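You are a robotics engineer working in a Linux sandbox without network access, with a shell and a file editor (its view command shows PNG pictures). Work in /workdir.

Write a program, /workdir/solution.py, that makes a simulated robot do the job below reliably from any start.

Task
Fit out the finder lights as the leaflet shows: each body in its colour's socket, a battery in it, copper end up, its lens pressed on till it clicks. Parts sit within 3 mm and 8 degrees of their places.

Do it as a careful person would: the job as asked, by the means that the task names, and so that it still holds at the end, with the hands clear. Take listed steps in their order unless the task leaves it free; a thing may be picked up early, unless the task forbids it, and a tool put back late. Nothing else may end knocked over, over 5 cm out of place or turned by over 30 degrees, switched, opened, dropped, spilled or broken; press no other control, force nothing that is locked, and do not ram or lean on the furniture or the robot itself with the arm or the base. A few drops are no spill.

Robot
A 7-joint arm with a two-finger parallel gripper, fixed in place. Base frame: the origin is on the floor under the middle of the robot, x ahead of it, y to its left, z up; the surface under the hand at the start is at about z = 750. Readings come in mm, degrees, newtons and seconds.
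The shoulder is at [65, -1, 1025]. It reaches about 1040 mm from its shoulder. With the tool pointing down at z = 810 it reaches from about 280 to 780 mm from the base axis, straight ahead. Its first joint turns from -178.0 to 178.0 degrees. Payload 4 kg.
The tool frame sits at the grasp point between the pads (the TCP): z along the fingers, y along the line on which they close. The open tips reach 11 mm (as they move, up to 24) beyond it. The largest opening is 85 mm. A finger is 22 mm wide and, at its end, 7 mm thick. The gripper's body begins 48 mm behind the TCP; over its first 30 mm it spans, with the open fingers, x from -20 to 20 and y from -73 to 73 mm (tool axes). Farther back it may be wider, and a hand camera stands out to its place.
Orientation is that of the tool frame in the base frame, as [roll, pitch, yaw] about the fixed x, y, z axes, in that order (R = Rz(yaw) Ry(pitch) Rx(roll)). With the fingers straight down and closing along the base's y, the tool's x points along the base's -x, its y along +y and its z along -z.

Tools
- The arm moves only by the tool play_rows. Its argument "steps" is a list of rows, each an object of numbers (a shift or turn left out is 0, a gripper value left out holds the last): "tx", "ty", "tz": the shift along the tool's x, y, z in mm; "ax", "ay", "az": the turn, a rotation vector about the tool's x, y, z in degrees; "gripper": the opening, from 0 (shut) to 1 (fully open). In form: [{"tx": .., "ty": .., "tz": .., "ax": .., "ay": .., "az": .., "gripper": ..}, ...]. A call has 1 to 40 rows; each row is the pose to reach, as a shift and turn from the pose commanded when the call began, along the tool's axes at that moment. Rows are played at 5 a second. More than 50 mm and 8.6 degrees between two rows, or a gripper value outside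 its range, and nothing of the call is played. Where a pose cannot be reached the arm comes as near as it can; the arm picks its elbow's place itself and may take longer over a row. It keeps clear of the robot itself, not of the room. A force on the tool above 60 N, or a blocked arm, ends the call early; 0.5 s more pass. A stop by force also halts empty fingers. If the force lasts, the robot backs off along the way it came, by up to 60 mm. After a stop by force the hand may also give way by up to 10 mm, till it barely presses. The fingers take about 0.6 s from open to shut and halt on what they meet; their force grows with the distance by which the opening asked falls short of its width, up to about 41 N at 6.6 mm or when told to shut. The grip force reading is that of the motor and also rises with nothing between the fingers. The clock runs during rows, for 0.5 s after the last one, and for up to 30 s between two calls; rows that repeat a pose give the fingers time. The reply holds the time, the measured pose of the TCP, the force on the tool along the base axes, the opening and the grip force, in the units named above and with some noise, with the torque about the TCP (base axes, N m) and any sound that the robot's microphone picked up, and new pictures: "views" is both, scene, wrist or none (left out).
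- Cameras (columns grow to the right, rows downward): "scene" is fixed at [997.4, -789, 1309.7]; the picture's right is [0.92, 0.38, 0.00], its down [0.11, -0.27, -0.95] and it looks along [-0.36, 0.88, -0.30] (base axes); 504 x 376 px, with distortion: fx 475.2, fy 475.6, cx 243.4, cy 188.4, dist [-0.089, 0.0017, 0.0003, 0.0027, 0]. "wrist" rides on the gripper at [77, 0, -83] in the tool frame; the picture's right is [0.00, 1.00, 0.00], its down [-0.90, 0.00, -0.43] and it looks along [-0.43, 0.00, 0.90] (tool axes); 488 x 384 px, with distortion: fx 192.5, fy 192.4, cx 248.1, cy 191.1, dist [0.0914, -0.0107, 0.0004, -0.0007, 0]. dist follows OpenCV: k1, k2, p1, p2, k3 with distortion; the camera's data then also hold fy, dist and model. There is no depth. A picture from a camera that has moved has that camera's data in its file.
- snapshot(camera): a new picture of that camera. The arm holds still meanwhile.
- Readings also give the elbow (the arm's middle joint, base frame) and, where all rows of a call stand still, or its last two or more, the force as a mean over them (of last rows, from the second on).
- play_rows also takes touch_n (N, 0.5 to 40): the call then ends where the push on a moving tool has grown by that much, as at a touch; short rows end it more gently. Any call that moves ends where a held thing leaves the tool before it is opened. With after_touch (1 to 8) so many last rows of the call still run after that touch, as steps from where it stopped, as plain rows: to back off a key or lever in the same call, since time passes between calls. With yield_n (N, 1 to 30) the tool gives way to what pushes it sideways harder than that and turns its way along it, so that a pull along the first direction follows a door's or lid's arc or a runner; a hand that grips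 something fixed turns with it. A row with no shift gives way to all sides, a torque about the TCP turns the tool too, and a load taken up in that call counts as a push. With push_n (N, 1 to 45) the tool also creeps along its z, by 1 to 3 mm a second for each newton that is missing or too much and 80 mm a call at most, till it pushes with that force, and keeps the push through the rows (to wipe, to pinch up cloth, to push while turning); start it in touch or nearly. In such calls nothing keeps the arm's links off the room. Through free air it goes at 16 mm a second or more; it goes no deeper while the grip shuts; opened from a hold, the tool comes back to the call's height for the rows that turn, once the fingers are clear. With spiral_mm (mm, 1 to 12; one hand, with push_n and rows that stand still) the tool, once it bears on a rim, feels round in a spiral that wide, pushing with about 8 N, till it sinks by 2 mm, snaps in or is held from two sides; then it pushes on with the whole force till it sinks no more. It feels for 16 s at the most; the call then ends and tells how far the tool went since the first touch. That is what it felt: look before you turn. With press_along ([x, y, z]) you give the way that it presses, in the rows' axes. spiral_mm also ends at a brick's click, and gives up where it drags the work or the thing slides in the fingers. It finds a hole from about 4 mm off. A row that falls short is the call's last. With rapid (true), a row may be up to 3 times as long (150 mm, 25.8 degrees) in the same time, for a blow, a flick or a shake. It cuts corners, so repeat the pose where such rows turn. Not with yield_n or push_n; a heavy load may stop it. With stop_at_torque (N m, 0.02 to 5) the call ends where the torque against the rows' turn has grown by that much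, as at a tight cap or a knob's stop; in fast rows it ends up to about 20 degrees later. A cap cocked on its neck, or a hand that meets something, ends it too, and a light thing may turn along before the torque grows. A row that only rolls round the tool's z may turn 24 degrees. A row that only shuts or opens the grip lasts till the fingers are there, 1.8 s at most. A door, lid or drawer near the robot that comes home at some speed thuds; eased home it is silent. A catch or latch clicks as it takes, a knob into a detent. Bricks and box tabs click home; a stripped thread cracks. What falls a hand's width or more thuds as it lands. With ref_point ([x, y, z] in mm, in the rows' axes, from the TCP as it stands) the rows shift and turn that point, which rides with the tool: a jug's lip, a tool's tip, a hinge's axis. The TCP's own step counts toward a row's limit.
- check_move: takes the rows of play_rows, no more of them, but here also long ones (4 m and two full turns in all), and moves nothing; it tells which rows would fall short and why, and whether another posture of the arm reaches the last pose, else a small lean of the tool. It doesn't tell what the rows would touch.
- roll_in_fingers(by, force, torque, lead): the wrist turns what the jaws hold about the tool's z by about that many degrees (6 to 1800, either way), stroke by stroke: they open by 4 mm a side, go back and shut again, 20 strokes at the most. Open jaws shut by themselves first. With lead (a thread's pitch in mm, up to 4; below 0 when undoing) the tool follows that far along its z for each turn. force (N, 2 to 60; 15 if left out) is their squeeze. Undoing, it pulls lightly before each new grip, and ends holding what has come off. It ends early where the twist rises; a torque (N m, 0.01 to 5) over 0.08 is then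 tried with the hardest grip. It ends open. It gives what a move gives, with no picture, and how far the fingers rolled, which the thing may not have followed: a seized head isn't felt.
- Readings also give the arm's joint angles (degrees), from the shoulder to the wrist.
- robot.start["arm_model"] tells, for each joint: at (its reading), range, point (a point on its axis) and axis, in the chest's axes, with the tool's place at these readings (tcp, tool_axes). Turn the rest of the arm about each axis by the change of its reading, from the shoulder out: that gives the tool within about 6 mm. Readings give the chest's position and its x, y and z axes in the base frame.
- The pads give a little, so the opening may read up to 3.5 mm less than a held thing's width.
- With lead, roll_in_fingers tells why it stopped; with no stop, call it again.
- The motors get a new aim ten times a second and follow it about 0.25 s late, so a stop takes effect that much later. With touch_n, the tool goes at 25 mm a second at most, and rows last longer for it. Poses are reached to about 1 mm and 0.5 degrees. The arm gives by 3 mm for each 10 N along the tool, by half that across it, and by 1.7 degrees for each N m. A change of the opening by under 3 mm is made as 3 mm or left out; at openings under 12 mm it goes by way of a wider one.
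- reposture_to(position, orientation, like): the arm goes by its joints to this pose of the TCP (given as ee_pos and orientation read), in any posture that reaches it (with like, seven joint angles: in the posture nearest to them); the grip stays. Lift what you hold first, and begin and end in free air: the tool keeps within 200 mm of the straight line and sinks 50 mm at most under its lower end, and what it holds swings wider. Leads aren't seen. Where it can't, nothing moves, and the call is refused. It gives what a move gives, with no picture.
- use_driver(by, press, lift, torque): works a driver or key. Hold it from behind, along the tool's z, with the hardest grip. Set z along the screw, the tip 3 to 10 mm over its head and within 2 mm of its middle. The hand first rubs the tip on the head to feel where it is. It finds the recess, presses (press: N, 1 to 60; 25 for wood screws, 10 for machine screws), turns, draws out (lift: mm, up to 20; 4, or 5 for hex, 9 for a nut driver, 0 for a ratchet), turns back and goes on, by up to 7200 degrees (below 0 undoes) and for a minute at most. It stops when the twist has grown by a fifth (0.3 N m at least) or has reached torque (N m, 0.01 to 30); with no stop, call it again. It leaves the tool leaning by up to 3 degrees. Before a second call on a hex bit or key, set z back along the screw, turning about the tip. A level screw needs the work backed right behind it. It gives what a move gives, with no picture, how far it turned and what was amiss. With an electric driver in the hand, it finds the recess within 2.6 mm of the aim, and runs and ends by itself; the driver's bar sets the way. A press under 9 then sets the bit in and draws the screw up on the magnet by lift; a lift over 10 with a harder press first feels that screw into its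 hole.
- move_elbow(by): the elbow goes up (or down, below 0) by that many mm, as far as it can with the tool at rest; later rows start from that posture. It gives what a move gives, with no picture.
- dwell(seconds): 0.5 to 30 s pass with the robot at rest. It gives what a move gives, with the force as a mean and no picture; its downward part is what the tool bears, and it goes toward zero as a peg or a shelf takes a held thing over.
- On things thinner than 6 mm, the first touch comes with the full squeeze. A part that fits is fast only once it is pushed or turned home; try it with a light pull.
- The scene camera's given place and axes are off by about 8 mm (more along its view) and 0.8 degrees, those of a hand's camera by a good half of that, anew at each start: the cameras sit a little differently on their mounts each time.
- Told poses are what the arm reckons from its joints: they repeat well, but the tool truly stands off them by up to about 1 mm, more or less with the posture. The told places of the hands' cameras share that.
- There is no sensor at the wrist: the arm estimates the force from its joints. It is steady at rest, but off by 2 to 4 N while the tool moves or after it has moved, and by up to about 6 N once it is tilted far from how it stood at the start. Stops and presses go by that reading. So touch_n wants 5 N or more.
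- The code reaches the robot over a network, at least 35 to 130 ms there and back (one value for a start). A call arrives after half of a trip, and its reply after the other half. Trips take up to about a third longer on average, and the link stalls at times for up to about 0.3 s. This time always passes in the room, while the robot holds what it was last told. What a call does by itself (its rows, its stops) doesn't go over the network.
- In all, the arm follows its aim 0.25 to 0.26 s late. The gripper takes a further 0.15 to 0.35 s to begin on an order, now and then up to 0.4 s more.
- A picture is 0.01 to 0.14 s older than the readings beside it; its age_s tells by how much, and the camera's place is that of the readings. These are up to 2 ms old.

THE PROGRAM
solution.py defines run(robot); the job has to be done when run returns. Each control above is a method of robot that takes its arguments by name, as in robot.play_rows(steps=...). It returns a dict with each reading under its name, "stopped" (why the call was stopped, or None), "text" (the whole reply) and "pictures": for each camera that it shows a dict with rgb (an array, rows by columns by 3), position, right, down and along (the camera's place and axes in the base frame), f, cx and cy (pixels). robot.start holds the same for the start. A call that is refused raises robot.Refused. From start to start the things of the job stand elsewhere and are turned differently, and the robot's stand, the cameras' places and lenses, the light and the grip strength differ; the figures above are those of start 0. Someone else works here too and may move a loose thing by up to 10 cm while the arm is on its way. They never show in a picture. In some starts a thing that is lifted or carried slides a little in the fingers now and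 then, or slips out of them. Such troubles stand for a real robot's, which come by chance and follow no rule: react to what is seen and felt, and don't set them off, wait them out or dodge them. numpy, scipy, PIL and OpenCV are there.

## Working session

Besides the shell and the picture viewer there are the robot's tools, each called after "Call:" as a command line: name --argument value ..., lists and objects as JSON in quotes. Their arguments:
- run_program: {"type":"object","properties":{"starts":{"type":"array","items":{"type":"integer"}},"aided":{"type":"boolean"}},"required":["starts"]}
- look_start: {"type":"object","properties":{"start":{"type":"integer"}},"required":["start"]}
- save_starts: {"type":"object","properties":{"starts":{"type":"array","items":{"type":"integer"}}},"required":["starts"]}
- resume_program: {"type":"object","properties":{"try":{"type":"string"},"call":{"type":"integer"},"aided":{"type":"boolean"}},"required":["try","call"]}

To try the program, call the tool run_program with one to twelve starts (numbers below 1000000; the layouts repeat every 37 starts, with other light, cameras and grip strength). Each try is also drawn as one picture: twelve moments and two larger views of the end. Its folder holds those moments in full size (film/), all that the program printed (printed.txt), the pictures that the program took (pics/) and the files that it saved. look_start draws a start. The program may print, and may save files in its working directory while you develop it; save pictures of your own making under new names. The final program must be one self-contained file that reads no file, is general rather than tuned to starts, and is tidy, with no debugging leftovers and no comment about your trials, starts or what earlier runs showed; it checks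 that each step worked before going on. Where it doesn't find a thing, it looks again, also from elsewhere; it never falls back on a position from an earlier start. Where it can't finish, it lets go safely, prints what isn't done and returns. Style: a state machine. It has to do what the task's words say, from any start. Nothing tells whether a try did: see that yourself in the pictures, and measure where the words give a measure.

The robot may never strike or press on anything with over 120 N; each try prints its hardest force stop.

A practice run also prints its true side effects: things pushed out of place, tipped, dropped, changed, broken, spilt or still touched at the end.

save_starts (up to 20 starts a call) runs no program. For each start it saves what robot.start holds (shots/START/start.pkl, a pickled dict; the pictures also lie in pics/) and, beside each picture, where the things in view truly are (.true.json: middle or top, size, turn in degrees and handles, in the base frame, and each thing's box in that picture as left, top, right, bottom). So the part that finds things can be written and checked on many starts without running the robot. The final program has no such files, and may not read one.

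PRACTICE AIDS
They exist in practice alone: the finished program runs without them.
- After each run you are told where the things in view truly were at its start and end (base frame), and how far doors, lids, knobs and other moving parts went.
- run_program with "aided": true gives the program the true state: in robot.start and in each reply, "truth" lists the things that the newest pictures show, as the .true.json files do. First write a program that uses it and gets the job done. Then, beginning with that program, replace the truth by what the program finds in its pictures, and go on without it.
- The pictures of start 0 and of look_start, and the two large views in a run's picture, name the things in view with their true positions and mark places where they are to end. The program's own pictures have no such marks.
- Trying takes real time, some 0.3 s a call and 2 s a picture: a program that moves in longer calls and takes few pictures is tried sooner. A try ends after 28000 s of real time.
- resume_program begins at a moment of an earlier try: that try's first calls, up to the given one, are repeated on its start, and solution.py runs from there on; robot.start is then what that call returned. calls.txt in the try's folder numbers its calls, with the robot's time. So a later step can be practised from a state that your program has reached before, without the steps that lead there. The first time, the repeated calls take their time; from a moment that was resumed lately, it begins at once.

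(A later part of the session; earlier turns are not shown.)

```bash
cd /workdir && cat src/b_vision.py
```

```text
# ---------------------------------------------------------------------------- pictures

class View:
    """A picture of the hand camera, with the camera's place and what the hand hides in it."""

    PALM_ROW = 0.86  # below this share of its height the picture shows the palm
    TINT_BIAS = 0.4  # px by which a round part's colour fades short of its outline

    def __init__(self, picture, tool, gap, mount):
        self.rgb = picture["rgb"].astype(np.float32)
        u, _, vt = np.linalg.svd(np.column_stack([picture[k] for k in ("right", "down", "along")]))
        self.told = Pose(picture["position"], u @ vt)
        self.focal = np.array([picture["f"], picture.get("fy", picture["f"])])
        self.centre = np.array([picture["cx"], picture["cy"]])
        self.dist = np.array(picture.get("dist", np.zeros(5)), float)
        self.tool, self.gap = tool, gap
        self.hsv = cv2.cvtColor(cv2.GaussianBlur(self.rgb, (0, 0), 0.8) / 255, cv2.COLOR_RGB2HSV)
        self.value = self.rgb.max(2)
        self.correct(mount)

    def correct(self, mount):
        """Apply the camera's offset on its mount: a shift and a rotation vector."""
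        self.camera = self.told @ Pose(mount[:3], turn(mount[3:]))

    def project(self, points):
        q = (np.asarray(points, float) - self.camera.p) @ self.camera.R
        x, y = (np.clip(q[..., i] / np.maximum(q[..., 2], 1e-3), -2.2, 2.2) for i in (0, 1))
        k1, k2, p1, p2, k3 = self.dist
        r2 = x * x + y * y
        q2 = np.minimum(r2, 3.0)
        k = 1 + q2 * (k1 + q2 * (k2 + q2 * k3))
        bent = [x * k + 2 * p1 * x * y + p2 * (r2 + 2 * x * x), y * k + 2 * p2 * x * y + p1 * (r2 + 2 * y * y)]
        return np.stack(bent, -1) * self.focal + self.centre

    def on_plane(self, pixels, z):
        """Where the rays of pixels meet a level plane."""
        flat = (np.asarray(pixels, float).reshape(-1, 1, 2) - self.centre) / self.focal
        xy = cv2.undistortPoints(flat, np.eye(3), self.dist).reshape(-1, 2)
        rays = np.c_[xy, np.ones(len(xy))] @ self.camera.R.T
        points = self.camera.p + rays * ((z - self.camera.p[2]) / np.minimum(rays[:, 2], -1e-3))[:, None]
        return points.reshape(np.shape(pixels)[:-1] + (3,))

    def outline(self, points):
        return hull(self.project(points))

    def shows(self, pixels, margin=1.5):
        """Which pixels are in the picture and not behind the hand."""
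        rows, columns = self.value.shape
        free = (pixels > 4).all(1) & (pixels[:, 0] < columns - 5) & (pixels[:, 1] < rows * self.PALM_ROW)
        for solid in finger_solids(self.gap):
            free &= ~inside(self.outline(self.tool.apply(solid)), pixels, margin)
        return free

    def tint(self, colour):
        return self.rgb @ np.array(PAINT[colour][2], np.float32)

    def painted(self, colour, pale=1.0):
        (low, high), saturation, _ = PAINT[colour]
        h, s, v = cv2.split(self.hsv)
        return (((h - low) % 360 <= high - low) & (s > pale * saturation) & (s * v > 0.045)).astype(np.uint8)

    def blobs(self, colour, least=12, pale=1.0):
        """Convex outlines of the patches of a colour."""
        mask = cv2.morphologyEx(self.painted(colour, pale), cv2.MORPH_CLOSE, np.ones((3, 3), np.uint8))
        found = cv2.findContours(mask, cv2.RETR_EXTERNAL, cv2.CHAIN_APPROX_SIMPLE)[0]
        corners = grid((-0.4, 0.4), (-0.4, 0.4), (0,))[:, :2]
        outlines = [hull((c.reshape(-1, 1, 2) + corners).reshape(-1, 2)) for c in found if len(c) > 3]
        return [o for o in outlines if cv2.contourArea(o.astype(np.float32)) >= least]


def sample(image, pixels):
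    table = np.asarray(pixels, np.float32).reshape(len(pixels), -1, 2)
    values = cv2.remap(image, table[..., 0], table[..., 1], cv2.INTER_LINEAR, borderMode=cv2.BORDER_REPLICATE)
    return values.reshape(np.shape(pixels)[:-1] + image.shape[2:])


@dataclass
class Edges:
    """Points of a model, each with the line in the picture on which it should lie."""
    view: View
    points: np.ndarray
    pixels: np.ndarray
    normals: np.ndarray
    sought: int

    def misses(self, pose):
        return ((self.view.project(pose.apply(self.points)) - self.pixels) * self.normals).sum(1)


def find_edges(view, image, points, pixels, normals, reach, least, bias=0.0):
    """Look along each normal, by up to reach px, for the steepest fall of the image."""
    if not len(points):
        return Edges(view, points, pixels, normals, 0)
    steps = np.arange(-reach - 2.5, reach + 2.51, 0.5)
    lines = pixels[:, None] + steps[:, None] * normals[:, None]
    along = (normals[:, ::-1] * [1, -1])[:, None]
    profiles = sum(sample(image, lines + side * along) for side in (-1, 0, 1)) / 3
    falls, steps = profiles[:, :-2] - profiles[:, 2:], steps[1:-1]
    window = np.argmax(falls[:, 4:-4], 1)[:, None] + np.arange(9)
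    falls = np.take_along_axis(falls, window, 1)
    weights = np.maximum(falls - 0.35 * falls[:, 4:5], 0) + 1e-9
    offsets = (weights * steps[window]).sum(1) / weights.sum(1) + bias
    good = falls[:, 4] > least
    return Edges(view, points[good], (pixels + offsets[:, None] * normals)[good], normals[good], len(points))


def contour(view, pose, cloud):
    """Evenly spaced points of a convex cloud's outline: model points, pixels, outward normals."""
    pixels = view.project(pose.apply(cloud))
    order = cv2.convexHull(pixels.astype(np.float32), returnPoints=False).ravel()
    sides = np.roll(pixels[order], -1, 0) - pixels[order]
    ends = np.r_[0.0, np.cumsum(np.linalg.norm(sides, axis=1))]
    marks = np.arange(0.5, ends[-1], 1.5)
    k = np.searchsorted(ends, marks) - 1
    share = ((marks - ends[k]) / (ends[k + 1] - ends[k]))[:, None]
    points = cloud[order[k]] * (1 - share) + cloud[np.roll(order, -1)[k]] * share
    return points, view.project(pose.apply(points)), unit(sides[k])[:, ::-1] * [1, -1]


def agreement(edges, pose):
    """The share of the edge points in sight that the pictures bear out."""
    hits = sum(int((np.abs(e.misses(pose)) < 1.0).sum()) for e in edges)
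    return hits / max(sum(e.sought for e in edges), 20)


# ---------------------------------------------------------------------------- the dock

def rectangle(x, y, width, depth, spacing):
    """Points along a level rectangle's sides, and their outward directions."""
    points, outward = [], []
    for side in (-1, 1):
        for a in np.arange(-width / 2 + 2, width / 2 - 1.9, spacing):
            points.append([x + a, y + side * depth / 2, 0])
            outward.append([0, side, 0])
        for a in np.arange(-depth / 2 + 2, depth / 2 - 1.9, spacing):
            points.append([x + side * width / 2, y + a, 0])
            outward.append([side, 0, 0])
    return np.array(points, float), np.array(outward, float)


def dock_edges(view, dock, reach, covers=()):
    """The edges of the labels and of the dock's top; all go from white to darker."""
    labels = [rectangle(x, LABEL_Y, *LABEL_SIZE, 2.8) for x in SOCKET_X]
    rim = rectangle(0, 0, *DOCK_SIZE[:2], 6.0)
    points = np.vstack([p for p, _ in labels] + [rim[0]])
    darker = np.vstack([-d for _, d in labels] + [rim[1]])
    pixels = view.project(dock.apply(points))
    along = unit(view.project(dock.apply(points + 0.1 * np.cross(darker, UP))) - pixels)
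    normals = along[:, ::-1] * [1, -1]
    normals *= np.sign(((view.project(dock.apply(points + 0.1 * darker)) - pixels) * normals).sum(1))[:, None]
    free = view.shows(pixels, 3.0)
    for cloud in covers:
        free &= ~inside(view.outline(cloud), pixels, 3.0)
    return find_edges(view, view.rgb.min(2), points[free], pixels[free], normals[free], reach, 6.0)


def fit_dock(views, dock, reaches, covers=(), mount=None):
    """Fit the dock's place; with a mount given, the camera's offset as well.

    Returns the dock, the mount and how well the pictures agree.
    """
    x = np.r_[dock.p, dock.yaw, [] if mount is None else mount]
    start, spread = x.copy(), np.array([30, 30, 8, 10, 8, 8, 8, 1, 1, 1])[:len(x)]

    def place(x):
        for view in views if mount is not None else ():
            view.correct(x[4:])
        return Pose.level(x[:3], x[3])

    def misses(x):
        pose = place(x)
        return np.concatenate([e.misses(pose) for e in edges] + [(x - start) / spread])

    for reach in reaches:
        edges = [dock_edges(view, place(x), reach, covers) for view in views]
        x = least_squares(misses, x, loss="cauchy", f_scale=max(0.3, reach / 5), x_scale="jac").x
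    return place(x), x[4:], agreement(edges, place(x))


def read_labels(view, z):
    """Coloured patches of a label's size, as (colour, place) on the plane at height z."""
    labels = []
    for colour in COLOURS:
        for blob in view.blobs(colour, pale=0.62):
            flat = view.on_plane(blob, z)[:, :2].astype(np.float32)
            short, long = sorted(cv2.minAreaRect(flat)[1])
            if 20 < long < 40 and 6 < short < 19:
                labels.append((colour, centroid(flat)))
    return labels


def find_dock(view, z):
    """Find the row of five labels. Returns the dock and its sockets' colours, or None."""
    labels = read_labels(view, z)
    best, best_score = None, 0.55
    for (_, a), (_, b) in itertools.permutations(labels, 2):
        if abs(np.linalg.norm(b - a) / (SOCKET_X[-1] - SOCKET_X[0]) - 1) > 0.15:
            continue
        row = [min(labels, key=lambda label: np.linalg.norm(label[1] - spot)) for spot in np.linspace(a, b, 5)]
        colours = [colour for colour, _ in row]
        if len(set(colours)) < 5 or np.abs(np.array([p for _, p in row]) - np.linspace(a, b, 5)).max() > 8:
            continue
        guess = Pose.level([*(a + b) / 2, z], heading(b - a)) @ Pose([0, -LABEL_Y, 0])
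        dock, _, score = fit_dock([view], guess, (5, 3, 2))
        if score > best_score:
            best, best_score = (dock, colours), score
    return best


def find_tray(views, dock):
    """The middle of the grey tray round the dock, in the dock's frame."""
    step, length, width = 2.0, *TRAY_SIZE
    xs, ys = np.arange(-length, length, step), np.arange(-width, width, step)
    points = dock.apply(grid(xs, ys, (TRAY_RIM[1] - DOCK_SIZE[2],)))
    total, count = np.zeros(len(points)), np.zeros(len(points))
    for view in views:
        pixels = view.project(points)
        seen = view.shows(pixels)
        saturation = sample(view.hsv[..., 1].copy(), pixels.reshape(len(xs), -1, 2)).ravel()
        total += seen * np.where(saturation < 0.25, 1.0, -1.5)
        count += seen
    grey = (total / np.maximum(count, 1)).reshape(len(xs), len(ys))
    score = cv2.blur(grey, (int(width / step), int(length / step)))
    score[np.abs(xs) > (length - DOCK_SIZE[0]) / 2] = -np.inf
    score[:, np.abs(ys) > (width - DOCK_SIZE[1]) / 2] = -np.inf
    i, j = np.unravel_index(np.argmax(score), score.shape)
    return np.array([xs[i], ys[j]])


# ---------------------------------------------------------------------------- the parts

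def part_edges(view, part, reach, covers=(), above=-1.0, shaft=False):
    """A part's edges in a picture, but for those behind the covers or lower on it than above."""
    pose, tint = part.pose, view.tint(part.colour)
    hidden = [view.outline(cloud) for cloud in covers]

    def seek(cloud, image, behind=(), least=3.0, bias=0.0, inward=False):
        points, pixels, normals = contour(view, pose, cloud)
        free = view.shows(pixels) & (points[:, 2] > above)
        for polygon in hidden + [view.outline(pose.apply(other)) for other in behind]:
            free &= ~inside(polygon, pixels, 1.5)
        normals = -normals if inward else normals
        return find_edges(view, image, points[free], pixels[free], normals[free], reach, least, bias)

    if part.kind == "lens":
        return [seek(CAP, tint, bias=View.TINT_BIAS)]
    if part.kind == "battery":
        edges = [seek(COPPER_END, tint)]
        if shaft:
            edges.append(seek(CELL, view.value, behind=[COPPER], bias=-0.6, inward=True))
        return edges
    edges = [seek(BARREL, tint, behind=[NECK, CLIP], bias=View.TINT_BIAS),
             seek(NECK, tint, behind=[BARREL, CLIP], bias=View.TINT_BIAS)]
    eye = pose.inverse().apply(view.camera.p)
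    if unit(eye - UP * HEIGHT["body"])[2] > 0.3:
        edges.append(seek(BORE, view.value, inward=True))
    edges.append(seek(CLIP, view.value + tint, behind=[] if eye[0] > RADIUS["body"] else [BARREL],
                      least=5.0, inward=True))
    return edges


def fit_part(views, part, spread, axes=np.eye(3), pivot=0.0, reaches=(4, 2, 1.5), **options):
    """Move a part's model onto its edges.

    spread tells how far it may be off along the three axes, about the first two (through the
    point at height pivot) and about its own. Returns it with the pictures' agreement as score.
    """
    spread, centre = np.array(spread, float), part.pose.apply(UP * pivot)

    def place(x):
        shift, rotation = axes @ (x[:3] * spread[:3]), turn(axes[:, :2] @ (x[3:5] * spread[3:5]))
        return Pose(centre + shift + rotation @ (part.pose.p - centre),
                    rotation @ part.pose.R @ turn(UP * x[5] * spread[5] * (part.kind == "body")))

    def misses(x):
        pose = place(x)
        errors = np.concatenate([e.misses(pose) for e in edges])
        scale = max(0.4, reach / 4)
        return np.r_[np.sign(errors) * scale * np.sqrt(np.log1p((errors / scale) ** 2)), x]

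    x = np.zeros(6)
    for reach in reaches:
        edges = [e for view in views for e in part_edges(view, part.at(place(x)), reach, **options)]
        x = least_squares(misses, x, method="lm", max_nfev=200).x
    return Part(part.kind, part.colour, place(x), agreement(edges, place(x)))


def match_blob(view, blob, part):
    """Slide a part over its plane till it covers a blob; its score is their overlap."""
    cloud, pose = PAINTED[part.kind], part.pose
    z = pose.apply(cloud)[:, 2].mean()
    goal = view.on_plane(centroid(blob), z)
    pose = pose.moved(goal - pose.apply(cloud).mean(0))
    pose = pose.moved(goal - view.on_plane(centroid(view.outline(pose.apply(cloud))), z))
    return Part(part.kind, part.colour, pose, overlap(blob, view.outline(pose.apply(cloud))))


def find_clip(views, body):
    """Turn a body about its axis till its clip lies on what is black in the pictures."""
    heights = np.linspace(12, 32, 6)
    faces = [(grid((17.3,), (-2.5, 0, 2.5), heights), (1, 0, 0)),
             (grid((14, 16), (4,), heights), (0, 1, 0)), (grid((14, 16), (-4,), heights), (0, -1, 0)),
             (grid((14, 16), (-2.5, 0, 2.5), (33.3,)), (0, 0, 1))]
    points = np.vstack([p for p, _ in faces])
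    normals = np.vstack([np.tile(n, (len(p), 1)) for p, n in faces])
    poses = [body.pose @ Pose.level((0, 0, 0), a) for a in range(0, 360, 5)]
    scores = np.zeros(len(poses))
    for view in views:
        halo = view.project(body.pose.apply(rings((26.0, 30.0))))
        level = np.percentile(sample(view.value, halo), 60)
        black = np.clip(2.5 - 4.0 * (view.value + 2 * np.abs(view.tint(body.colour))) / level, -1, 1)
        barrel = view.outline(body.pose.apply(BARREL))
        pixels = np.array([view.project(pose.apply(points)) for pose in poses])
        flat = pixels.reshape(-1, 2)
        seen = view.shows(flat).reshape(len(poses), -1)
        overlaid = inside(barrel, flat, 1.0).reshape(len(poses), -1)
        for k, pose in enumerate(poses):
            sight = unit(pose.inverse().apply(view.camera.p) - points)
            in_front = (sight * normals).sum(1) * (seen[k] & ~(overlaid[k] & (sight[:, 0] < 0)))
            scores[k] += (np.maximum(in_front, 0) * sample(black, pixels[k])).sum()
    return body.at(poses[int(np.argmax(scores))])
```

```bash
cd /workdir && cat src/c_arm.py src/d_job.py
```

```text
# ---------------------------------------------------------------------------- the arm

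class Stopped(Exception):
    """A move ended before its goal."""


class Arm:
    """Moves in the base frame, on top of the robot's relative rows."""

    ROWS_PER_CALL = 20
    WRIST_TURN = 150.0  # how far the camera may be turned from facing the robot

    def __init__(self, robot):
        self.robot = robot
        self.reply = robot.start
        self.aim = self.pose
        model = robot.start["arm_model"]
        joints = np.array(model["point"], float)
        self.shoulder = np.array(robot.start["chest position"]) + [joints[0, 0], joints[0, 1], joints[1, 2]]
        self.span = 0.985 * (np.linalg.norm(joints[3] - joints[1]) + np.linalg.norm(joints[5] - joints[3]))
        self.hand_length = float(np.linalg.norm(model["tcp"] - joints[5]))

    @property
    def pose(self):
        return Pose(self.reply["ee_pos"], Rotation.from_euler("xyz", self.reply["orientation"], degrees=True).as_matrix())

    @property
    def gap(self):
        return self.reply["finger_gap"]

    def bearing(self, point):
        return heading(point - self.shoulder)

    def wrist(self, pose):
        return pose.apply(-self.hand_length * UP)

    def wrist_turn(self, pose):
        return wrap(pose.yaw - self.bearing(self.wrist(pose)))

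    def reaches(self, *poses):
        return all(0.42 * self.span < np.linalg.norm(self.wrist(pose) - self.shoulder) < self.span
                   and abs(self.wrist_turn(pose)) < self.WRIST_TURN for pose in poses)

    def line(self, start, goal, step, ease=True):
        """Poses from start to goal; the hand turns the way that keeps the last joint in range."""
        a, b = start.tool_angles(), goal.tool_angles()
        last_joint = self.reply["joint angles"][6]
        wound = self.wrist_turn(start)
        if abs(wound) > self.WRIST_TURN:
            wound = last_joint + wrap(wound - last_joint)
        swing = wrap(self.bearing(self.wrist(goal)) - self.bearing(self.wrist(start)))
        change = np.r_[self.wrist_turn(goal) - wound + swing, b[1:] - a[1:]]
        count = max(np.linalg.norm(goal.p - start.p) / step, np.linalg.norm(change) / 7.5)
        speeds = np.ones(max(int(np.ceil(count)), 1))
        if ease and count > 1:
            speeds = np.r_[0.4, speeds, 0.4]
        return [Pose.tool(start.p + share * (goal.p - start.p), *(a + share * change))
                for share in np.cumsum(speeds) / speeds.sum()]

    def play(self, poses, gap=None, **options):
        """Play one call's rows, and keep track of the pose that the robot now aims for."""
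        start, back, rows = self.aim, self.aim.inverse(), []
        for pose in poses:
            relative = back @ pose
            values = np.r_[relative.p, Rotation.from_matrix(relative.R).as_rotvec(degrees=True)]
            rows.append(dict(zip(("tx", "ty", "tz", "ax", "ay", "az"), values.round(4).tolist())))
            if gap is not None:
                rows[-1]["gripper"] = min(gap / 85.0, 1.0)
        self.reply = self.robot.play_rows(steps=rows, **options)
        self.aim = poses[-1]
        if self.reply["stopped"]:
            way = unit(self.aim.p - start.p)
            self.aim = Pose(start.p + way * (way @ (self.pose.p - start.p)), self.aim.R)
            if np.linalg.norm(self.aim.p - self.pose.p) > 4 or self.aim.angle_to(self.pose) > 2:
                self.aim = self.pose
        return self.reply["stopped"]

    def follow(self, goals, gap=None, step=42.0):
        """Go through free air by way of some poses."""
        poses = []
        for goal in goals:
            poses += self.line(poses[-1] if poses else self.aim, goal, step)
        poses.append(poses[-1])
        for chunk in np.array_split(np.arange(len(poses)), -(-len(poses) // self.ROWS_PER_CALL)):
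            why = self.play([poses[i] for i in chunk], gap)
            if why:
                raise Stopped(why)
            miss = np.linalg.norm(self.pose.p - self.aim.p)
            if miss > 15 or self.pose.angle_to(self.aim) > 5:
                self.aim = self.pose
                raise Stopped("the arm fell short of its goal")
        gain = 1.0 if miss > 2 else 0.2
        error = Rotation.from_matrix(self.pose.R @ self.aim.R.T).as_rotvec(degrees=True)
        self.aim = Pose(self.aim.p + gain * (self.pose.p - self.aim.p), turn(gain * error) @ self.aim.R)

    def travel(self, goal, clear_z, gap=None, step=42.0):
        """Go to a pose, keeping the TCP at least at clear_z while it moves sideways."""
        stops = [self.aim.at_height(clear_z)] if self.aim.p[2] < clear_z - 1 else []
        if goal.p[2] < clear_z - 1:
            stops.append(goal.at_height(clear_z))
        self.follow(stops + [goal], gap, step)

    def feel(self, goal, force, step):
        """Go straight on till the goal or a touch. Returns whether the call ended early."""
        step = max(step, np.linalg.norm(goal.p - self.aim.p) / 38)
        return bool(self.play(self.line(self.aim, goal, step, ease=False) + [goal], touch_n=force))

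    def grip(self, gap):
        self.play([self.aim], gap)

    def heard_click(self):
        return any(line.startswith("heard") and ("snap" in line or "click" in line)
                   for line in self.reply["text"].lower().splitlines())


# ---------------------------------------------------------------------------- the job

class State(enum.Enum):
    FIND_DOCK = enum.auto()
    CALIBRATE = enum.auto()
    SURVEY = enum.auto()
    CHOOSE = enum.auto()
    APPROACH = enum.auto()
    GRASP = enum.auto()
    ALIGN = enum.auto()
    INSERT = enum.auto()
    VERIFY = enum.auto()
    INSPECT = enum.auto()
    FINISH = enum.auto()


class GiveUp(Exception):
    """The job cannot go on."""


@dataclass(eq=False)
class Socket:
    colour: str
    x: float
    filled: int = 0  # how many of the leaflet's steps are done in it
    body: Pose = None  # where its body stands, in the dock's frame


TIP_HEIGHT = {"body": 21.5, "battery": 31.0, "lens": 3.5}  # of the finger tips over a held part's foot
SEAT_Z = {"body": 0.0, "battery": BORE_FLOOR, "lens": SHOULDER_Z}  # of a fitted part's foot over the body's
STAND_OFF = 40.0


def grasp_in_part(kind, yaw, lean):
    """The tool's pose in the frame of a part that it holds."""
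    tool = Pose.tool((0, 0, 0), yaw, lean)
    tip = tip_reach(2 * RADIUS[kind])
    tool = tool.moved(-tool.apply([0, 0, tip - 7]))
    if kind == "body" and abs(tool.R[0, 1]) > 0.9:
        tool = tool.moved([2.4, 0, 0])
    return tool.raised(TIP_HEIGHT[kind] - tool.apply(grid((-11, 11), (0,), (tip,)))[:, 2].min())


def hand_points(gap):
    """Points on the fingers, the palm and the camera, in the tool's frame."""
    y, tip = gap / 2, tip_reach(gap)
    half = np.vstack([grid((-11, 0, 11), (y, y + 7), (tip, tip - 12, tip - 24, tip - 36)),
                      grid((-8, 8), (y + 13,), (tip - 8, tip - 20, tip - 32)),
                      grid((-19, 0, 19), (y + 2, y + 18, y + 36), (tip - 42, tip - 56)),
                      grid((-20, 0, 20), (0, 22, 44, 66), (-48, -63)),
                      grid((-40, 0, 40), (0, 20, 40), (-78, -100, -125, -150)),
                      grid((60, 80, 100), (0, 22), (-72, -95))])
    return np.vstack([half, half * [1, -1, 1]])


class Job:
    def __init__(self, robot):
        self.robot = robot
        self.arm = Arm(robot)
        self.mount = np.zeros(6)
        self.camera_in_tool = self.arm.pose.inverse() @ View(robot.start["pictures"]["wrist"], self.arm.pose, self.arm.gap, self.mount).told
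        self.dock = None
        self.sockets = []
        self.tray = np.zeros(2)
        self.rack = []
        self.loose = []
        self.socket = None
        self.part = None
        self.in_hand = None
        self.tries = {}

    # ------------------------------------------------------------------ knowledge

    @property
    def floor(self):
        return self.dock.p[2] - DOCK_SIZE[2]

    @property
    def clear_z(self):
        """The height from which on nothing in the kit is in the way."""
        return self.dock.p[2] - SOCKET_DEPTH + SHOULDER_Z + HEIGHT["lens"] + 8

    def seat(self, socket, kind):
        """Where a part belongs."""
        body = socket.body or Pose.level((socket.x, 0, -SOCKET_DEPTH), 90)
        return self.dock @ body @ Pose(UP * SEAT_Z[kind])

    def fitted(self):
        """The parts that are in the dock."""
        return [Part(kind, "copper" if kind == "battery" else socket.colour, self.seat(socket, kind))
                for socket in self.sockets for kind in STEPS[:socket.filled]]

    def clearance(self, points, but=()):
        """How near points in the base frame come to the kit's things."""
        q = self.dock.inverse().apply(points)
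        z = points[:, 2] - self.floor

        def to_box(middle, half, top):
            flat = np.linalg.norm(np.maximum(np.abs(q[:, :2] - middle) - half, 0), axis=1)
            return np.maximum(flat, z - top)

        beyond_rim = (np.abs(q[:, :2] - self.tray) - np.array(TRAY_SIZE) / 2).max(1)
        distances = [np.maximum(np.abs(beyond_rim + TRAY_RIM[0] / 2) - TRAY_RIM[0] / 2, z - TRAY_RIM[1]),
                     to_box(np.zeros(2), np.array(DOCK_SIZE[:2]) / 2, DOCK_SIZE[2])]
        distances += [to_box(cell, RACK_CELL[:2], RACK_CELL[2]) for cell in self.rack]
        for part in self.loose + self.fitted():
            if part not in but:
                local = part.pose.inverse().apply(points)
                radius = RADIUS[part.kind] + 5 * (part.kind == "body") * (local[:, 0] > 0)
                distances.append(np.maximum(np.linalg.norm(local[:, :2], axis=1) - radius,
                                            np.abs(local[:, 2] - HEIGHT[part.kind] / 2) - HEIGHT[part.kind] / 2))
        return float(np.min(distances))

    def count_try(self, what, limit):
        self.tries[what] = self.tries.get(what, 0) + 1
        if self.tries[what] > limit:
            raise GiveUp(f"too many attempts to {what}")
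        return self.tries[what]

    # ------------------------------------------------------------------ looking

    def look(self):
        picture = self.robot.snapshot(camera="wrist")["pictures"]["wrist"]
        return View(picture, self.arm.pose, self.arm.gap, self.mount)

    def look_at(self, point, distance, swing=0.0, lean=10.0):
        """Take a picture with a point above the fingers in it, from as near as the arm reaches."""
        yaw = self.arm.bearing(point) + swing
        tool = Pose.tool((0, 0, 0), yaw, lean)
        camera = tool @ self.camera_in_tool
        tool = tool.moved(point - camera.apply(distance * unit(np.array([0.0, -0.15, 1.0]))))
        tool = tool.at_height(max(tool.p[2], point[2] + 70))
        outward = unit((point - self.arm.shoulder) * [1, 1, 0])
        for shift in sorted(range(-300, 150, 5), key=abs):
            if self.arm.reaches(tool.moved(shift * outward)):
                self.arm.travel(tool.moved(shift * outward), point[2] + 70, gap=85)
                break
        return self.look()

    def on_label(self, view, blob):
        q = self.dock.inverse().apply(view.on_plane(blob, self.dock.p[2]))
        return (np.abs(q[:, 0]) < DOCK_SIZE[0] / 2).all() and (np.abs(q[:, 1] - LABEL_Y) < LABEL_SIZE[1]).all()

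    def on_tray(self, point):
        return (np.abs(self.dock.inverse().apply(point)[:2] - self.tray) < np.array(TRAY_SIZE) / 2).all()

    def find_parts(self, view, colours=tuple(PAINT)):
        """The loose parts that a picture shows whole."""
        found = []
        taken = [view.outline(part.pose.apply(SOLID[part.kind])) for part in self.fitted()]
        for colour in colours:
            for blob in view.blobs(colour, least=25):
                if (view.shows(blob, 0.0).mean() < 0.85 or self.on_label(view, blob)
                        or any(inside(polygon, centroid(blob)[None], 2.0)[0] for polygon in taken)):
                    continue
                if colour == "copper":
                    guesses = [Part("battery", colour, Pose(UP * (self.floor + RACK_FLOOR)))]
                else:
                    guesses = [Part(kind, colour, Pose(UP * self.floor)) for kind in ("body", "lens")]
                for guess in guesses:
                    guess = match_blob(view, blob, guess)
                    if guess.score < 0.6 or not self.on_tray(guess.pose.p):
                        continue
                    part = find_clip([view], guess) if guess.kind == "body" else guess
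                    part = fit_part([view], part, (5, 5, 0.2, 0.1, 0.1, 10))
                    part.score *= guess.score
                    if part.score > 0.42:
                        found.append(part)
        return found

    def sort_out(self, found):
        """The likeliest parts among rival readings: one body and one lens of a colour, each in its own place."""
        def apart(a, b):
            return a is None or b is None or np.linalg.norm(a.middle[:2] - b.middle[:2]) > 20

        parts = []
        for socket in self.sockets:
            rivals = [[None] + [p for p in found if p.name == f"{socket.colour} {kind}" and socket.filled <= STEPS.index(kind)]
                      for kind in ("body", "lens")]
            pairs = [[p for p in pair if p] for pair in itertools.product(*rivals) if apart(*pair)]
            parts += max(pairs, key=lambda pair: sum(p.score for p in pair))
        for battery in sorted((p for p in found if p.kind == "battery"), key=lambda p: -p.score):
            if all(apart(battery, other) for other in parts):
                parts.append(battery)
        return parts

    def remember(self, parts):
        for part in parts:
            self.loose = [old for old in self.loose if old.name != part.name
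                          or (part.kind == "battery" and np.linalg.norm(old.middle - part.middle) > 12)] + [part]

    # ------------------------------------------------------------------ planning

    def over(self, tool, held):
        """The tool's pose, raised so that a part which it holds clears the kit."""
        return tool.raised(self.clear_z - (tool @ held).p[2])

    def stand_off(self, tool, held):
        return self.over(tool, held).moved(-STAND_OFF * unit(tool.R[:, 0] * [1, 1, 0]))

    def placing(self, kind, held):
        """The tool's pose that brings a held part to its seat."""
        seat = self.seat(self.socket, kind)
        if kind == "body":
            return seat @ held.inverse()
        return seat @ Pose.level((0, 0, 0), -held.inverse().yaw) @ held.inverse()

    def plan_grasp(self, part):
        """The best grasp that the arm reaches at both ends: its yaw in the base frame, and its lean."""
        if part.kind == "body":
            yaws = [(part.pose.yaw + back + off, abs(off) / 3 + back / 9) for back in (0, 180) for off in range(-20, 21, 10)]
            yaws += [(part.pose.yaw + side, 12) for side in (-90, 90)]
        else:
            yaws = [(self.dock.yaw + 90 + off, abs(off) / 30) for off in range(-180, 180, 15)]
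        hand = hand_points(self.opening(part.kind))
        best, least = None, np.inf
        for (yaw, cost), lean in itertools.product(yaws, range(0, 36, 5)):
            grasp = grasp_in_part(part.kind, yaw - part.pose.yaw, lean)
            held, pick = grasp.inverse(), part.pose @ grasp
            place = self.placing(part.kind, held)
            cost += lean / 2
            if cost < least and self.arm.reaches(pick, self.over(pick, held), place, self.over(place, held)):
                room = self.clearance(pick.apply(hand), but=[part])
                cost += 4 * max(7 - room, 0)
                if room > 0.5 and cost < least:
                    best, least = (yaw, lean), cost
        return best

    @staticmethod
    def opening(kind):
        return 2 * RADIUS[kind] + 14

    # ------------------------------------------------------------------ states

    def find_dock(self):
        z = TABLE_Z + DOCK_SIZE[2] + 4
        first = float(np.clip(self.arm.bearing(self.arm.pose.p), 0, 70))
        for distance, swing in itertools.product((330, 250), (0, -40, 40, -80, 80, -120)):
            point = Pose.level(self.arm.shoulder, first + swing).apply([600, 0, 0])
            found = find_dock(self.look_at(np.r_[point[:2], z], distance), z)
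            if found:
                self.dock = found[0]
                self.sockets = [Socket(colour, x) for colour, x in zip(found[1], SOCKET_X)]
                return State.CALIBRATE
        raise GiveUp("the dock was not found")

    def calibrate(self):
        """Work out how the camera sits on the hand, from the dock seen from several sides."""
        self.count_try("calibrate the camera", 3)
        views, docks = [], []
        for distance, swing, lean in ((200, 0, 32), (215, 65, 8), (190, 0, -5), (215, -65, 8)):
            view = self.look_at(self.dock.p, distance, swing, lean)
            found = find_dock(view, self.dock.p[2])
            dock, _, score = fit_dock([view], found[0] if found else self.dock, (8, 4, 2))
            if score > 0.6:
                views.append(view)
                docks.append(dock)
        if len(views) < 4:
            return State.FIND_DOCK
        edges_dock = Pose.level(np.mean([d.p for d in docks], 0), docks[0].yaw)
        dock, mount, score = fit_dock(views, edges_dock, (12, 8, 4, 2, 1.5), mount=self.mount)
        print("mount", mount.round(2), dock.p.round(2), round(dock.yaw, 2), score)
        if score < 0.85:
            return State.FIND_DOCK
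        self.dock, self.mount = dock, mount
        return State.SURVEY

    def survey(self):
        """Look over the whole tray and list the loose parts."""
        self.count_try("find the parts", 12)
        views = [self.look_at(self.dock.apply([x, -40, 0]), 220) for x in (190, 0, -190)]
        if not self.rack:
            self.tray = find_tray(views, self.dock)
        found = [part for view in views for part in self.find_parts(view)]
        self.loose = self.sort_out(found)
        if not self.rack:
            self.rack = [self.dock.inverse().apply(p.pose.p)[:2] for p in self.loose if p.kind == "battery"]
        print("tray", self.tray, [(p.name, p.pose.p.round(1).tolist(), round(p.pose.yaw), round(p.score, 2)) for p in self.loose])
        return State.CHOOSE

    def choose(self):
        """Take up the next part in the leaflet's order."""
        self.socket = min(self.sockets, key=lambda socket: socket.filled)
        if self.socket.filled == len(STEPS):
            return State.INSPECT
        kind = STEPS[self.socket.filled]
        fitting = [p for p in self.loose if p.kind == kind and p.colour in (self.socket.colour, "copper")]
        if not fitting:
            return State.SURVEY
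        self.part = min(fitting, key=lambda p: np.linalg.norm(p.pose.p - self.seat(self.socket, kind).p))
        return State.APPROACH

    def approach(self):
        """Hover over the part till a picture shows it where the hand expects it."""
        self.count_try(f"pick the {self.part.name} for the {self.socket.colour} light", 10)
        plan = self.plan_grasp(self.part)
        if plan is None:
            raise GiveUp(f"the {self.part.name} cannot be reached")
        self.grasp_pose = self.part.pose @ grasp_in_part(self.part.kind, plan[0] - self.part.pose.yaw, plan[1])
        hover = self.grasp_pose.raised(HEIGHT[self.part.kind] - TIP_HEIGHT[self.part.kind] + 10)
        self.arm.travel(hover, self.clear_z + 24, gap=self.opening(self.part.kind))
        seen = [p for p in self.find_parts(self.look(), [self.part.colour]) if p.kind == self.part.kind]
        if not seen:
            return State.SURVEY
        part = min(seen, key=lambda p: np.linalg.norm(p.pose.p - self.part.pose.p))
        off = np.linalg.norm(part.pose.p - self.part.pose.p)
        turned = wrap(part.pose.yaw - self.part.pose.yaw) * (part.kind == "body")
        print(part.name, "plan", plan, "seen", part.pose.p.round(1), round(off, 1), round(turned, 1), round(part.score, 2))
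        self.loose.remove(self.part)
        self.remember([part])
        self.part = part
        if off > 4 or abs(turned) > 12:
            return State.APPROACH
        self.grasp_pose = part.pose @ grasp_in_part(part.kind, plan[0] + turned - part.pose.yaw, plan[1])
        return State.GRASP

    def see_in_hand(self, view, spread, **options):
        tool = view.tool
        held = self.part.at(tool @ self.in_hand)
        axes = np.column_stack([np.cross(tool.R[:, 1], held.pose.R[:, 2]), tool.R[:, 1], held.pose.R[:, 2]])
        return fit_part([view], held, spread, axes, TIP_HEIGHT[held.kind] + 7, **options)

    def grasp(self):
        kind = self.part.kind
        self.arm.follow([self.grasp_pose.at_height(self.arm.aim.p[2] - 4)])
        if self.arm.feel(self.grasp_pose, 9, 5):
            print("touch on the way down", self.arm.reply["stopped"])
            self.arm.follow([self.arm.aim.raised(30)])
            return State.APPROACH
        self.arm.grip(0)
        if not -4 < self.arm.gap - 2 * RADIUS[kind] < 7:
            print("missed", self.arm.gap)
            self.arm.grip(self.opening(kind))
            self.arm.follow([self.arm.aim.raised(30)])
            return State.APPROACH
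        view = self.look()
        self.in_hand = view.tool.inverse() @ self.part.pose
        held = self.see_in_hand(view, (2, 2, 0.3, 0.3, 0.5, 5))
        show("gripped", self, view.tool.inverse() @ held.pose, held.score)
        self.in_hand = view.tool.inverse() @ held.pose
        self.loose.remove(self.part)
        return State.ALIGN

    def holding(self):
        return self.arm.gap > 2 * RADIUS[self.part.kind] - 4.5

    def align(self):
        """Carry the part to its socket and measure both in one picture."""
        kind = self.part.kind
        self.count_try(f"fit the {self.part.name} of the {self.socket.colour} light", 6)
        goal = self.stand_off(self.placing(kind, self.in_hand), self.in_hand)
        self.arm.travel(goal, min(goal.p[2], self.over(self.arm.aim, self.in_hand).p[2]), step=30)
        view = self.look()
        held = self.see_in_hand(view, (2, 0.5, 2, 0.5, 3, 3), reaches=(7, 4, 2, 1.5), shaft=True)
        show("free", self, view.tool.inverse() @ held.pose, held.score)
        if not self.holding():
            raise GiveUp("slipped")
        self.in_hand = view.tool.inverse() @ held.pose
        covers = [part.pose.apply(SOLID[part.kind]) for part in self.fitted() + [held]]
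        dock, _, score = fit_dock([view], self.dock, (4, 2, 1.5), covers)
        print("dock", dock.p.round(2), round(dock.yaw, 2), round(score, 2))
        if score < 0.6:
            raise GiveUp("the dock has moved")
        self.dock = dock
        if kind != "body":
            self.see_body(view, self.socket, [covers[-1]])
        return State.INSERT

    def see_body(self, view, socket, covers=(), spread=(0.4, 0.4, 0.3, 1.5, 1.5, 3)):
        covers = list(covers) + [self.dock.apply(grid((socket.x - 15, socket.x + 15), (LABEL_Y - 6.5, LABEL_Y + 6.5), (0,)))]
        if socket.filled > 1:
            covers.append(self.seat(socket, "battery").apply(COPPER[COPPER[:, 2] > 35]))
        ideal = self.dock @ Pose.level((socket.x, 0, -SOCKET_DEPTH), 90)
        body = fit_part([view], Part("body", socket.colour, ideal), spread, self.dock.R, 9, covers=covers, above=SOCKET_DEPTH + 2)
        rel = ideal.inverse() @ body.pose
        print("  body top", (rel.apply(UP * 40) - UP * 40).round(2), "tilt", round(rel.tilt, 1), "yaw", round(rel.yaw, 1), round(body.score, 2))
        if body.score > 0.5:
            socket.body = self.dock.inverse() @ Pose(body.pose.apply(UP * HEIGHT["body"]) - UP * HEIGHT["body"], ideal.R)
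        return body

    def insert(self):
        kind = self.part.kind
        home = self.placing(kind, self.in_hand)
        rim = {"body": SOCKET_DEPTH, "battery": HEIGHT["body"] - BORE_FLOOR, "lens": HEIGHT["body"] - SHOULDER_Z}[kind]
        self.arm.travel(home.raised(rim + (10 if kind == "lens" else 4)), self.arm.aim.p[2], step=20)
        view = self.look()
        held = self.see_in_hand(view, (1, 0.5, 0.3, 0.5, 0.5, 3), shaft=True)
        show("above", self, view.tool.inverse() @ held.pose, held.score)
        end = {"body": -2, "battery": rim - TIP_HEIGHT["battery"] + 2, "lens": -2}[kind]
        touched = self.arm.feel(home.raised(end), 8, 2)
        left = self.arm.pose.p[2] - home.p[2]
        print("  touched", touched, "left", round(left, 1), "side", (self.arm.pose.p - home.p)[:2].round(1), self.arm.reply["wrist_force"])
        if kind == "lens":
            self.look()
            self.arm.feel(home.raised(-12), 32, 1)
            left = self.arm.pose.p[2] - home.p[2]
            print("  pressed", round(left, 1), self.arm.reply["wrist_force"], self.arm.heard_click())
        if left > max(end, 0) + 3:
            return State.ALIGN
        self.arm.grip(self.arm.gap + 10)
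        self.socket.filled += 1
        return State.VERIFY

    def verify(self):
        kind = self.part.kind
        self.in_hand = None
        z = self.clear_z + 24
        self.arm.travel(self.arm.aim.at_height(z).moved(-20 * unit(self.arm.aim.R[:, 0] * [1, 1, 0])), z)
        view = self.look()
        if kind == "body":
            self.see_body(view, self.socket, spread=(0.4, 0.4, 3, 1.5, 1.5, 3))
        else:
            seat = self.seat(self.socket, kind)
            part = fit_part([view], self.part.at(seat), (0.5, 0.5, 3, 1, 1, 0), above=36 if kind == "battery" else 1)
            print("  verify", (part.pose.p - seat.p).round(2), round(part.score, 2))
        return State.CHOOSE

    def inspect(self):
        self.look_at(self.dock.p, 200, 0, -25)
        self.look_at(self.dock.p, 200, 0, 25)
        return State.FINISH

    def run(self):
        state = State.FIND_DOCK
        try:
            while state is not State.FINISH:
                state = getattr(self, state.name.lower())()
        except (GiveUp, Stopped) as problem:
            print("not done:", problem)
            self.look()
            self.arm.follow([self.arm.aim.raised(30)])
            [self.look_at(self.dock.apply([x, -40, 0]), 220) for x in (190, 0, -190)]


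def show(tag, job, new, score):
    rel = job.in_hand.inverse() @ new
    t = job.in_hand.R @ (rel.apply(UP * 30) - UP * 30)
    foot = new.p - job.in_hand.p
    print(" ", tag, "foot", new.p.round(2), "d", foot.round(2), "dtop", t.round(2), "rot", Rotation.from_matrix(new.R @ job.in_hand.R.T).as_rotvec(degrees=True).round(1), round(score, 2), job.arm.gap)


def run(robot):
    Job(robot).run()
```

```bash
cd /workdir && cat src/z_dev.py rl.py mkset.py anom.py && ls && ls runs
```

```text
import pickle as _pickle
np.set_printoptions(suppress=True, linewidth=200)
_KNOWN = ('clock','ee_pos','orientation','wrist_force','torque','finger_gap','finger_force','joint angles','elbow','chest position','chest axes',"joints allow a turn about the tool's z of",'mean force','taken')
class _Logged:
    def __init__(s, robot):
        s.robot = robot; s.start = robot.start; s.Refused = robot.Refused; s.f = open('log.pkl', 'wb'); s.n = 0; s.state = ''
        s.keep('start', {}, robot.start)
    def keep(s, name, kw, r):
        q = dict(r)
        if q.get('pictures'):
            q['pictures'] = {c: {k: v for k, v in p.items() if k != 'rgb'} for c, p in r['pictures'].items()}
        _pickle.dump((s.n, name, kw, q, s.state), s.f); s.f.flush(); s.n += 1
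    def __getattr__(s, name):
        def call(**kw):
            r = getattr(s.robot, name)(**kw)
            extra = [l[:150] for l in r['text'].split('\n') if l.split(':')[0] not in _KNOWN and 'as much as was asked' not in l]
            if extra: print(f'    [{s.n} {s.state}]', extra, r.get('ee_pos'), r.get('finger_gap'))
            s.keep(name, kw, r)
            return r
        return call
def _wrap(name):
    f = getattr(Job, name)
    def g(self):
        self.robot.state = name
        if name in ('approach', 'survey'): print(f'[{self.robot.n}] {name}')
        return f(self)
    setattr(Job, name, g)
for _s in State:
    if hasattr(Job, _s.name.lower()): _wrap(_s.name.lower())
_run = run
import builtins as _b
_out = None
def print(*a):
    _b.print(*a, file=_out, flush=True)
    if str(a[0]).lower().startswith(('not done', 'done', 'all ')): _b.print(*a)
def run(robot):
    global _out
    _out = open('debug.txt', 'w')
    _run(_Logged(robot))
import pickle,time,sys,glob,os,json
from PIL import Image
exec(''.join(open(f'/workdir/src/{f}.py').read() for f in ('a_geometry','b_vision','c_arm','d_job')))
np.set_printoptions(precision=2,suppress=True,linewidth=200)
def readlog(run):
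    L=[];f=open(f'{run}/log.pkl','rb')
    while True:
        try: L.append(pickle.load(f))
        except EOFError: break
    return L
def tool_of(r): return Pose(r['ee_pos'],Rotation.from_euler('xyz',r['orientation'],degrees=True).as_matrix())
def views(run,M=np.zeros(6)):
    """dict call number -> (file, picture, last reply, state)"""
    L=readlog(run); files=sorted(glob.glob(f'{run}/pics/*_wrist.png'),key=lambda s:int(os.path.basename(s).split('_')[0])); out={}; k=0; last=None
    for e in L:
        n,name,kw,r,state=e[:5]
        if 'ee_pos' in r: last=r
        if r.get('pictures') and 'wrist' in r['pictures']:
            out[n]=(files[k],r['pictures']['wrist'],last,state,r.get('truth')); k+=1
    return out
def mkview(e,M=np.zeros(6)):
    p=dict(e[1]); p['rgb']=np.array(Image.open(e[0]).convert('RGB'))
    return View(p,tool_of(e[2]),e[2]['finger_gap'],M)
def zoom(v,centre,size=40,scale=6,gain=2.0,draw=()):
    c=np.round(centre).astype(int); x0,y0=c[0]-size,c[1]-size
    im=np.clip(v.rgb[...,::-1]*gain,0,255).astype(np.uint8)
    im=cv2.copyMakeBorder(im,200,200,200,200,cv2.BORDER_CONSTANT)[y0+200:y0+200+2*size,x0+200:x0+200+2*size]
    im=cv2.resize(im,None,fx=scale,fy=scale,interpolation=cv2.INTER_CUBIC)
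    for pts,col in draw:
        for p in pts:
            q=((p-[x0,y0]+0.5)*scale).astype(int); cv2.circle(im,tuple(int(a) for a in q),1,col,-1)
    return im
def sheet(ims,cols,out='v/a.png'):
    while len(ims)%cols: ims=ims+[ims[0]*0]
    cv2.imwrite(out,np.vstack([np.hstack(ims[i:i+cols]) for i in range(0,len(ims),cols)]))
def mount_of(run):
    import re
    f=run+'/debug.txt' if os.path.exists(run+'/debug.txt') else run+'/printed.txt'
    m=re.findall(r'mount \[(.*?)\] \[(.*?)\] (\S+)',open(f).read())[-1]
    return np.array(m[0].split(),float),Pose.level(np.array(m[1].split(),float),float(m[2]))
def true_part(e,name,floor=None):
    for t in e[4] or []:
        if t['name']==name:
            yaw=t['yaw']+90; c=np.array(t['centre'])
            if 'body' in name: c=c-2.4*np.array([np.cos(np.radians(yaw)),np.sin(np.radians(yaw)),0])
            kind='body' if 'body' in name else 'lens' if 'lens' in name else 'battery'
            return Part(kind,name.split()[0],Pose.level([c[0],c[1],t['foot_top_z'][0] if floor is None else floor],yaw))
def drawpart(v,p,size=36,scale=5,gain=2.0):
    C={'body':(BARREL,NECK,CLIP),'lens':(CAP,),'battery':(COPPER_END,CELL)}[p.kind]
    return zoom(v,v.project(p.middle),size,scale,gain,[(contour(v,p.pose,c)[1][::2],col) for c,col in zip(C,((0,255,0),(255,255,0),(0,0,255)))])
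# cache of (run, call, state, view inputs, truth) for offline tests
exec(open('rl.py').read())
S={}
for run in sorted(glob.glob('runs/008_*')+glob.glob('runs/009_*')):
    M,dock=mount_of(run); V=views(run)
    S[run]=(M,dock.p,dock.yaw,{n:(e[0],e[1],{k:e[2][k] for k in ('ee_pos','orientation','finger_gap')},e[3],e[4]) for n,e in V.items()})
pickle.dump(S,open('set.pkl','wb'))
import sys,re,numpy as np
for run in sys.argv[1:]:
    print('==',run); cur=''
    for l in open(run+'/debug.txt'):
        l=l.rstrip()
        if 'plan' in l:
            cur=l.split(' plan')[0]; m=re.search(r'\] ([\d.]+) (-?[\d.]+) ([\d.]+)$',l)
            if float(m[1])>3 or abs(float(m[2]))>12: print(l)
        elif l.startswith('  free'):
            d=np.array(re.search(r' d \[(.*?)\]',l)[1].split(),float); r=np.array(re.search(r'rot \[(.*?)\]',l)[1].split(),float)
            if np.abs(d).max()>1.8 or np.abs(r).max()>2: print(cur,l)
        elif l.startswith('  above'):
            d=np.array(re.search(r' d \[(.*?)\]',l)[1].split(),float); r=np.array(re.search(r'rot \[(.*?)\]',l)[1].split(),float)
            if np.abs(d).max()>1.0 or np.abs(r).max()>1.5: print(cur,l)
        elif 'touched True' in l and 'lens' not in cur: print(cur,l)
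        elif l.startswith('mount') or l.startswith('not done') or 'survey' in l or 'missed' in l or 'touch on' in l or (l.startswith('    [') and 'snap' not in l): print(cur,l[:200])
anom.py
ba0.py
build.sh
colstat.py
crop.py
devlib.py
geo0.py
geo1.py
inhand.py
mkset.py
mont.py
pics
rl.py
runs
set.pkl
shots
solution.py
src
start0
t1.py
t2.py
t3.py
t4.py
tab.py
v
vis0.py
002_start1
004_start5
005_start5
006_start5
007_start5
008_start1
008_start10
008_start17
008_start3
008_start4
008_start5
008_start6
008_start7
009_start11
009_start12
009_start13
009_start14
009_start15
009_start16
009_start18
009_start19
009_start2
009_start35
009_start8
009_start9
```

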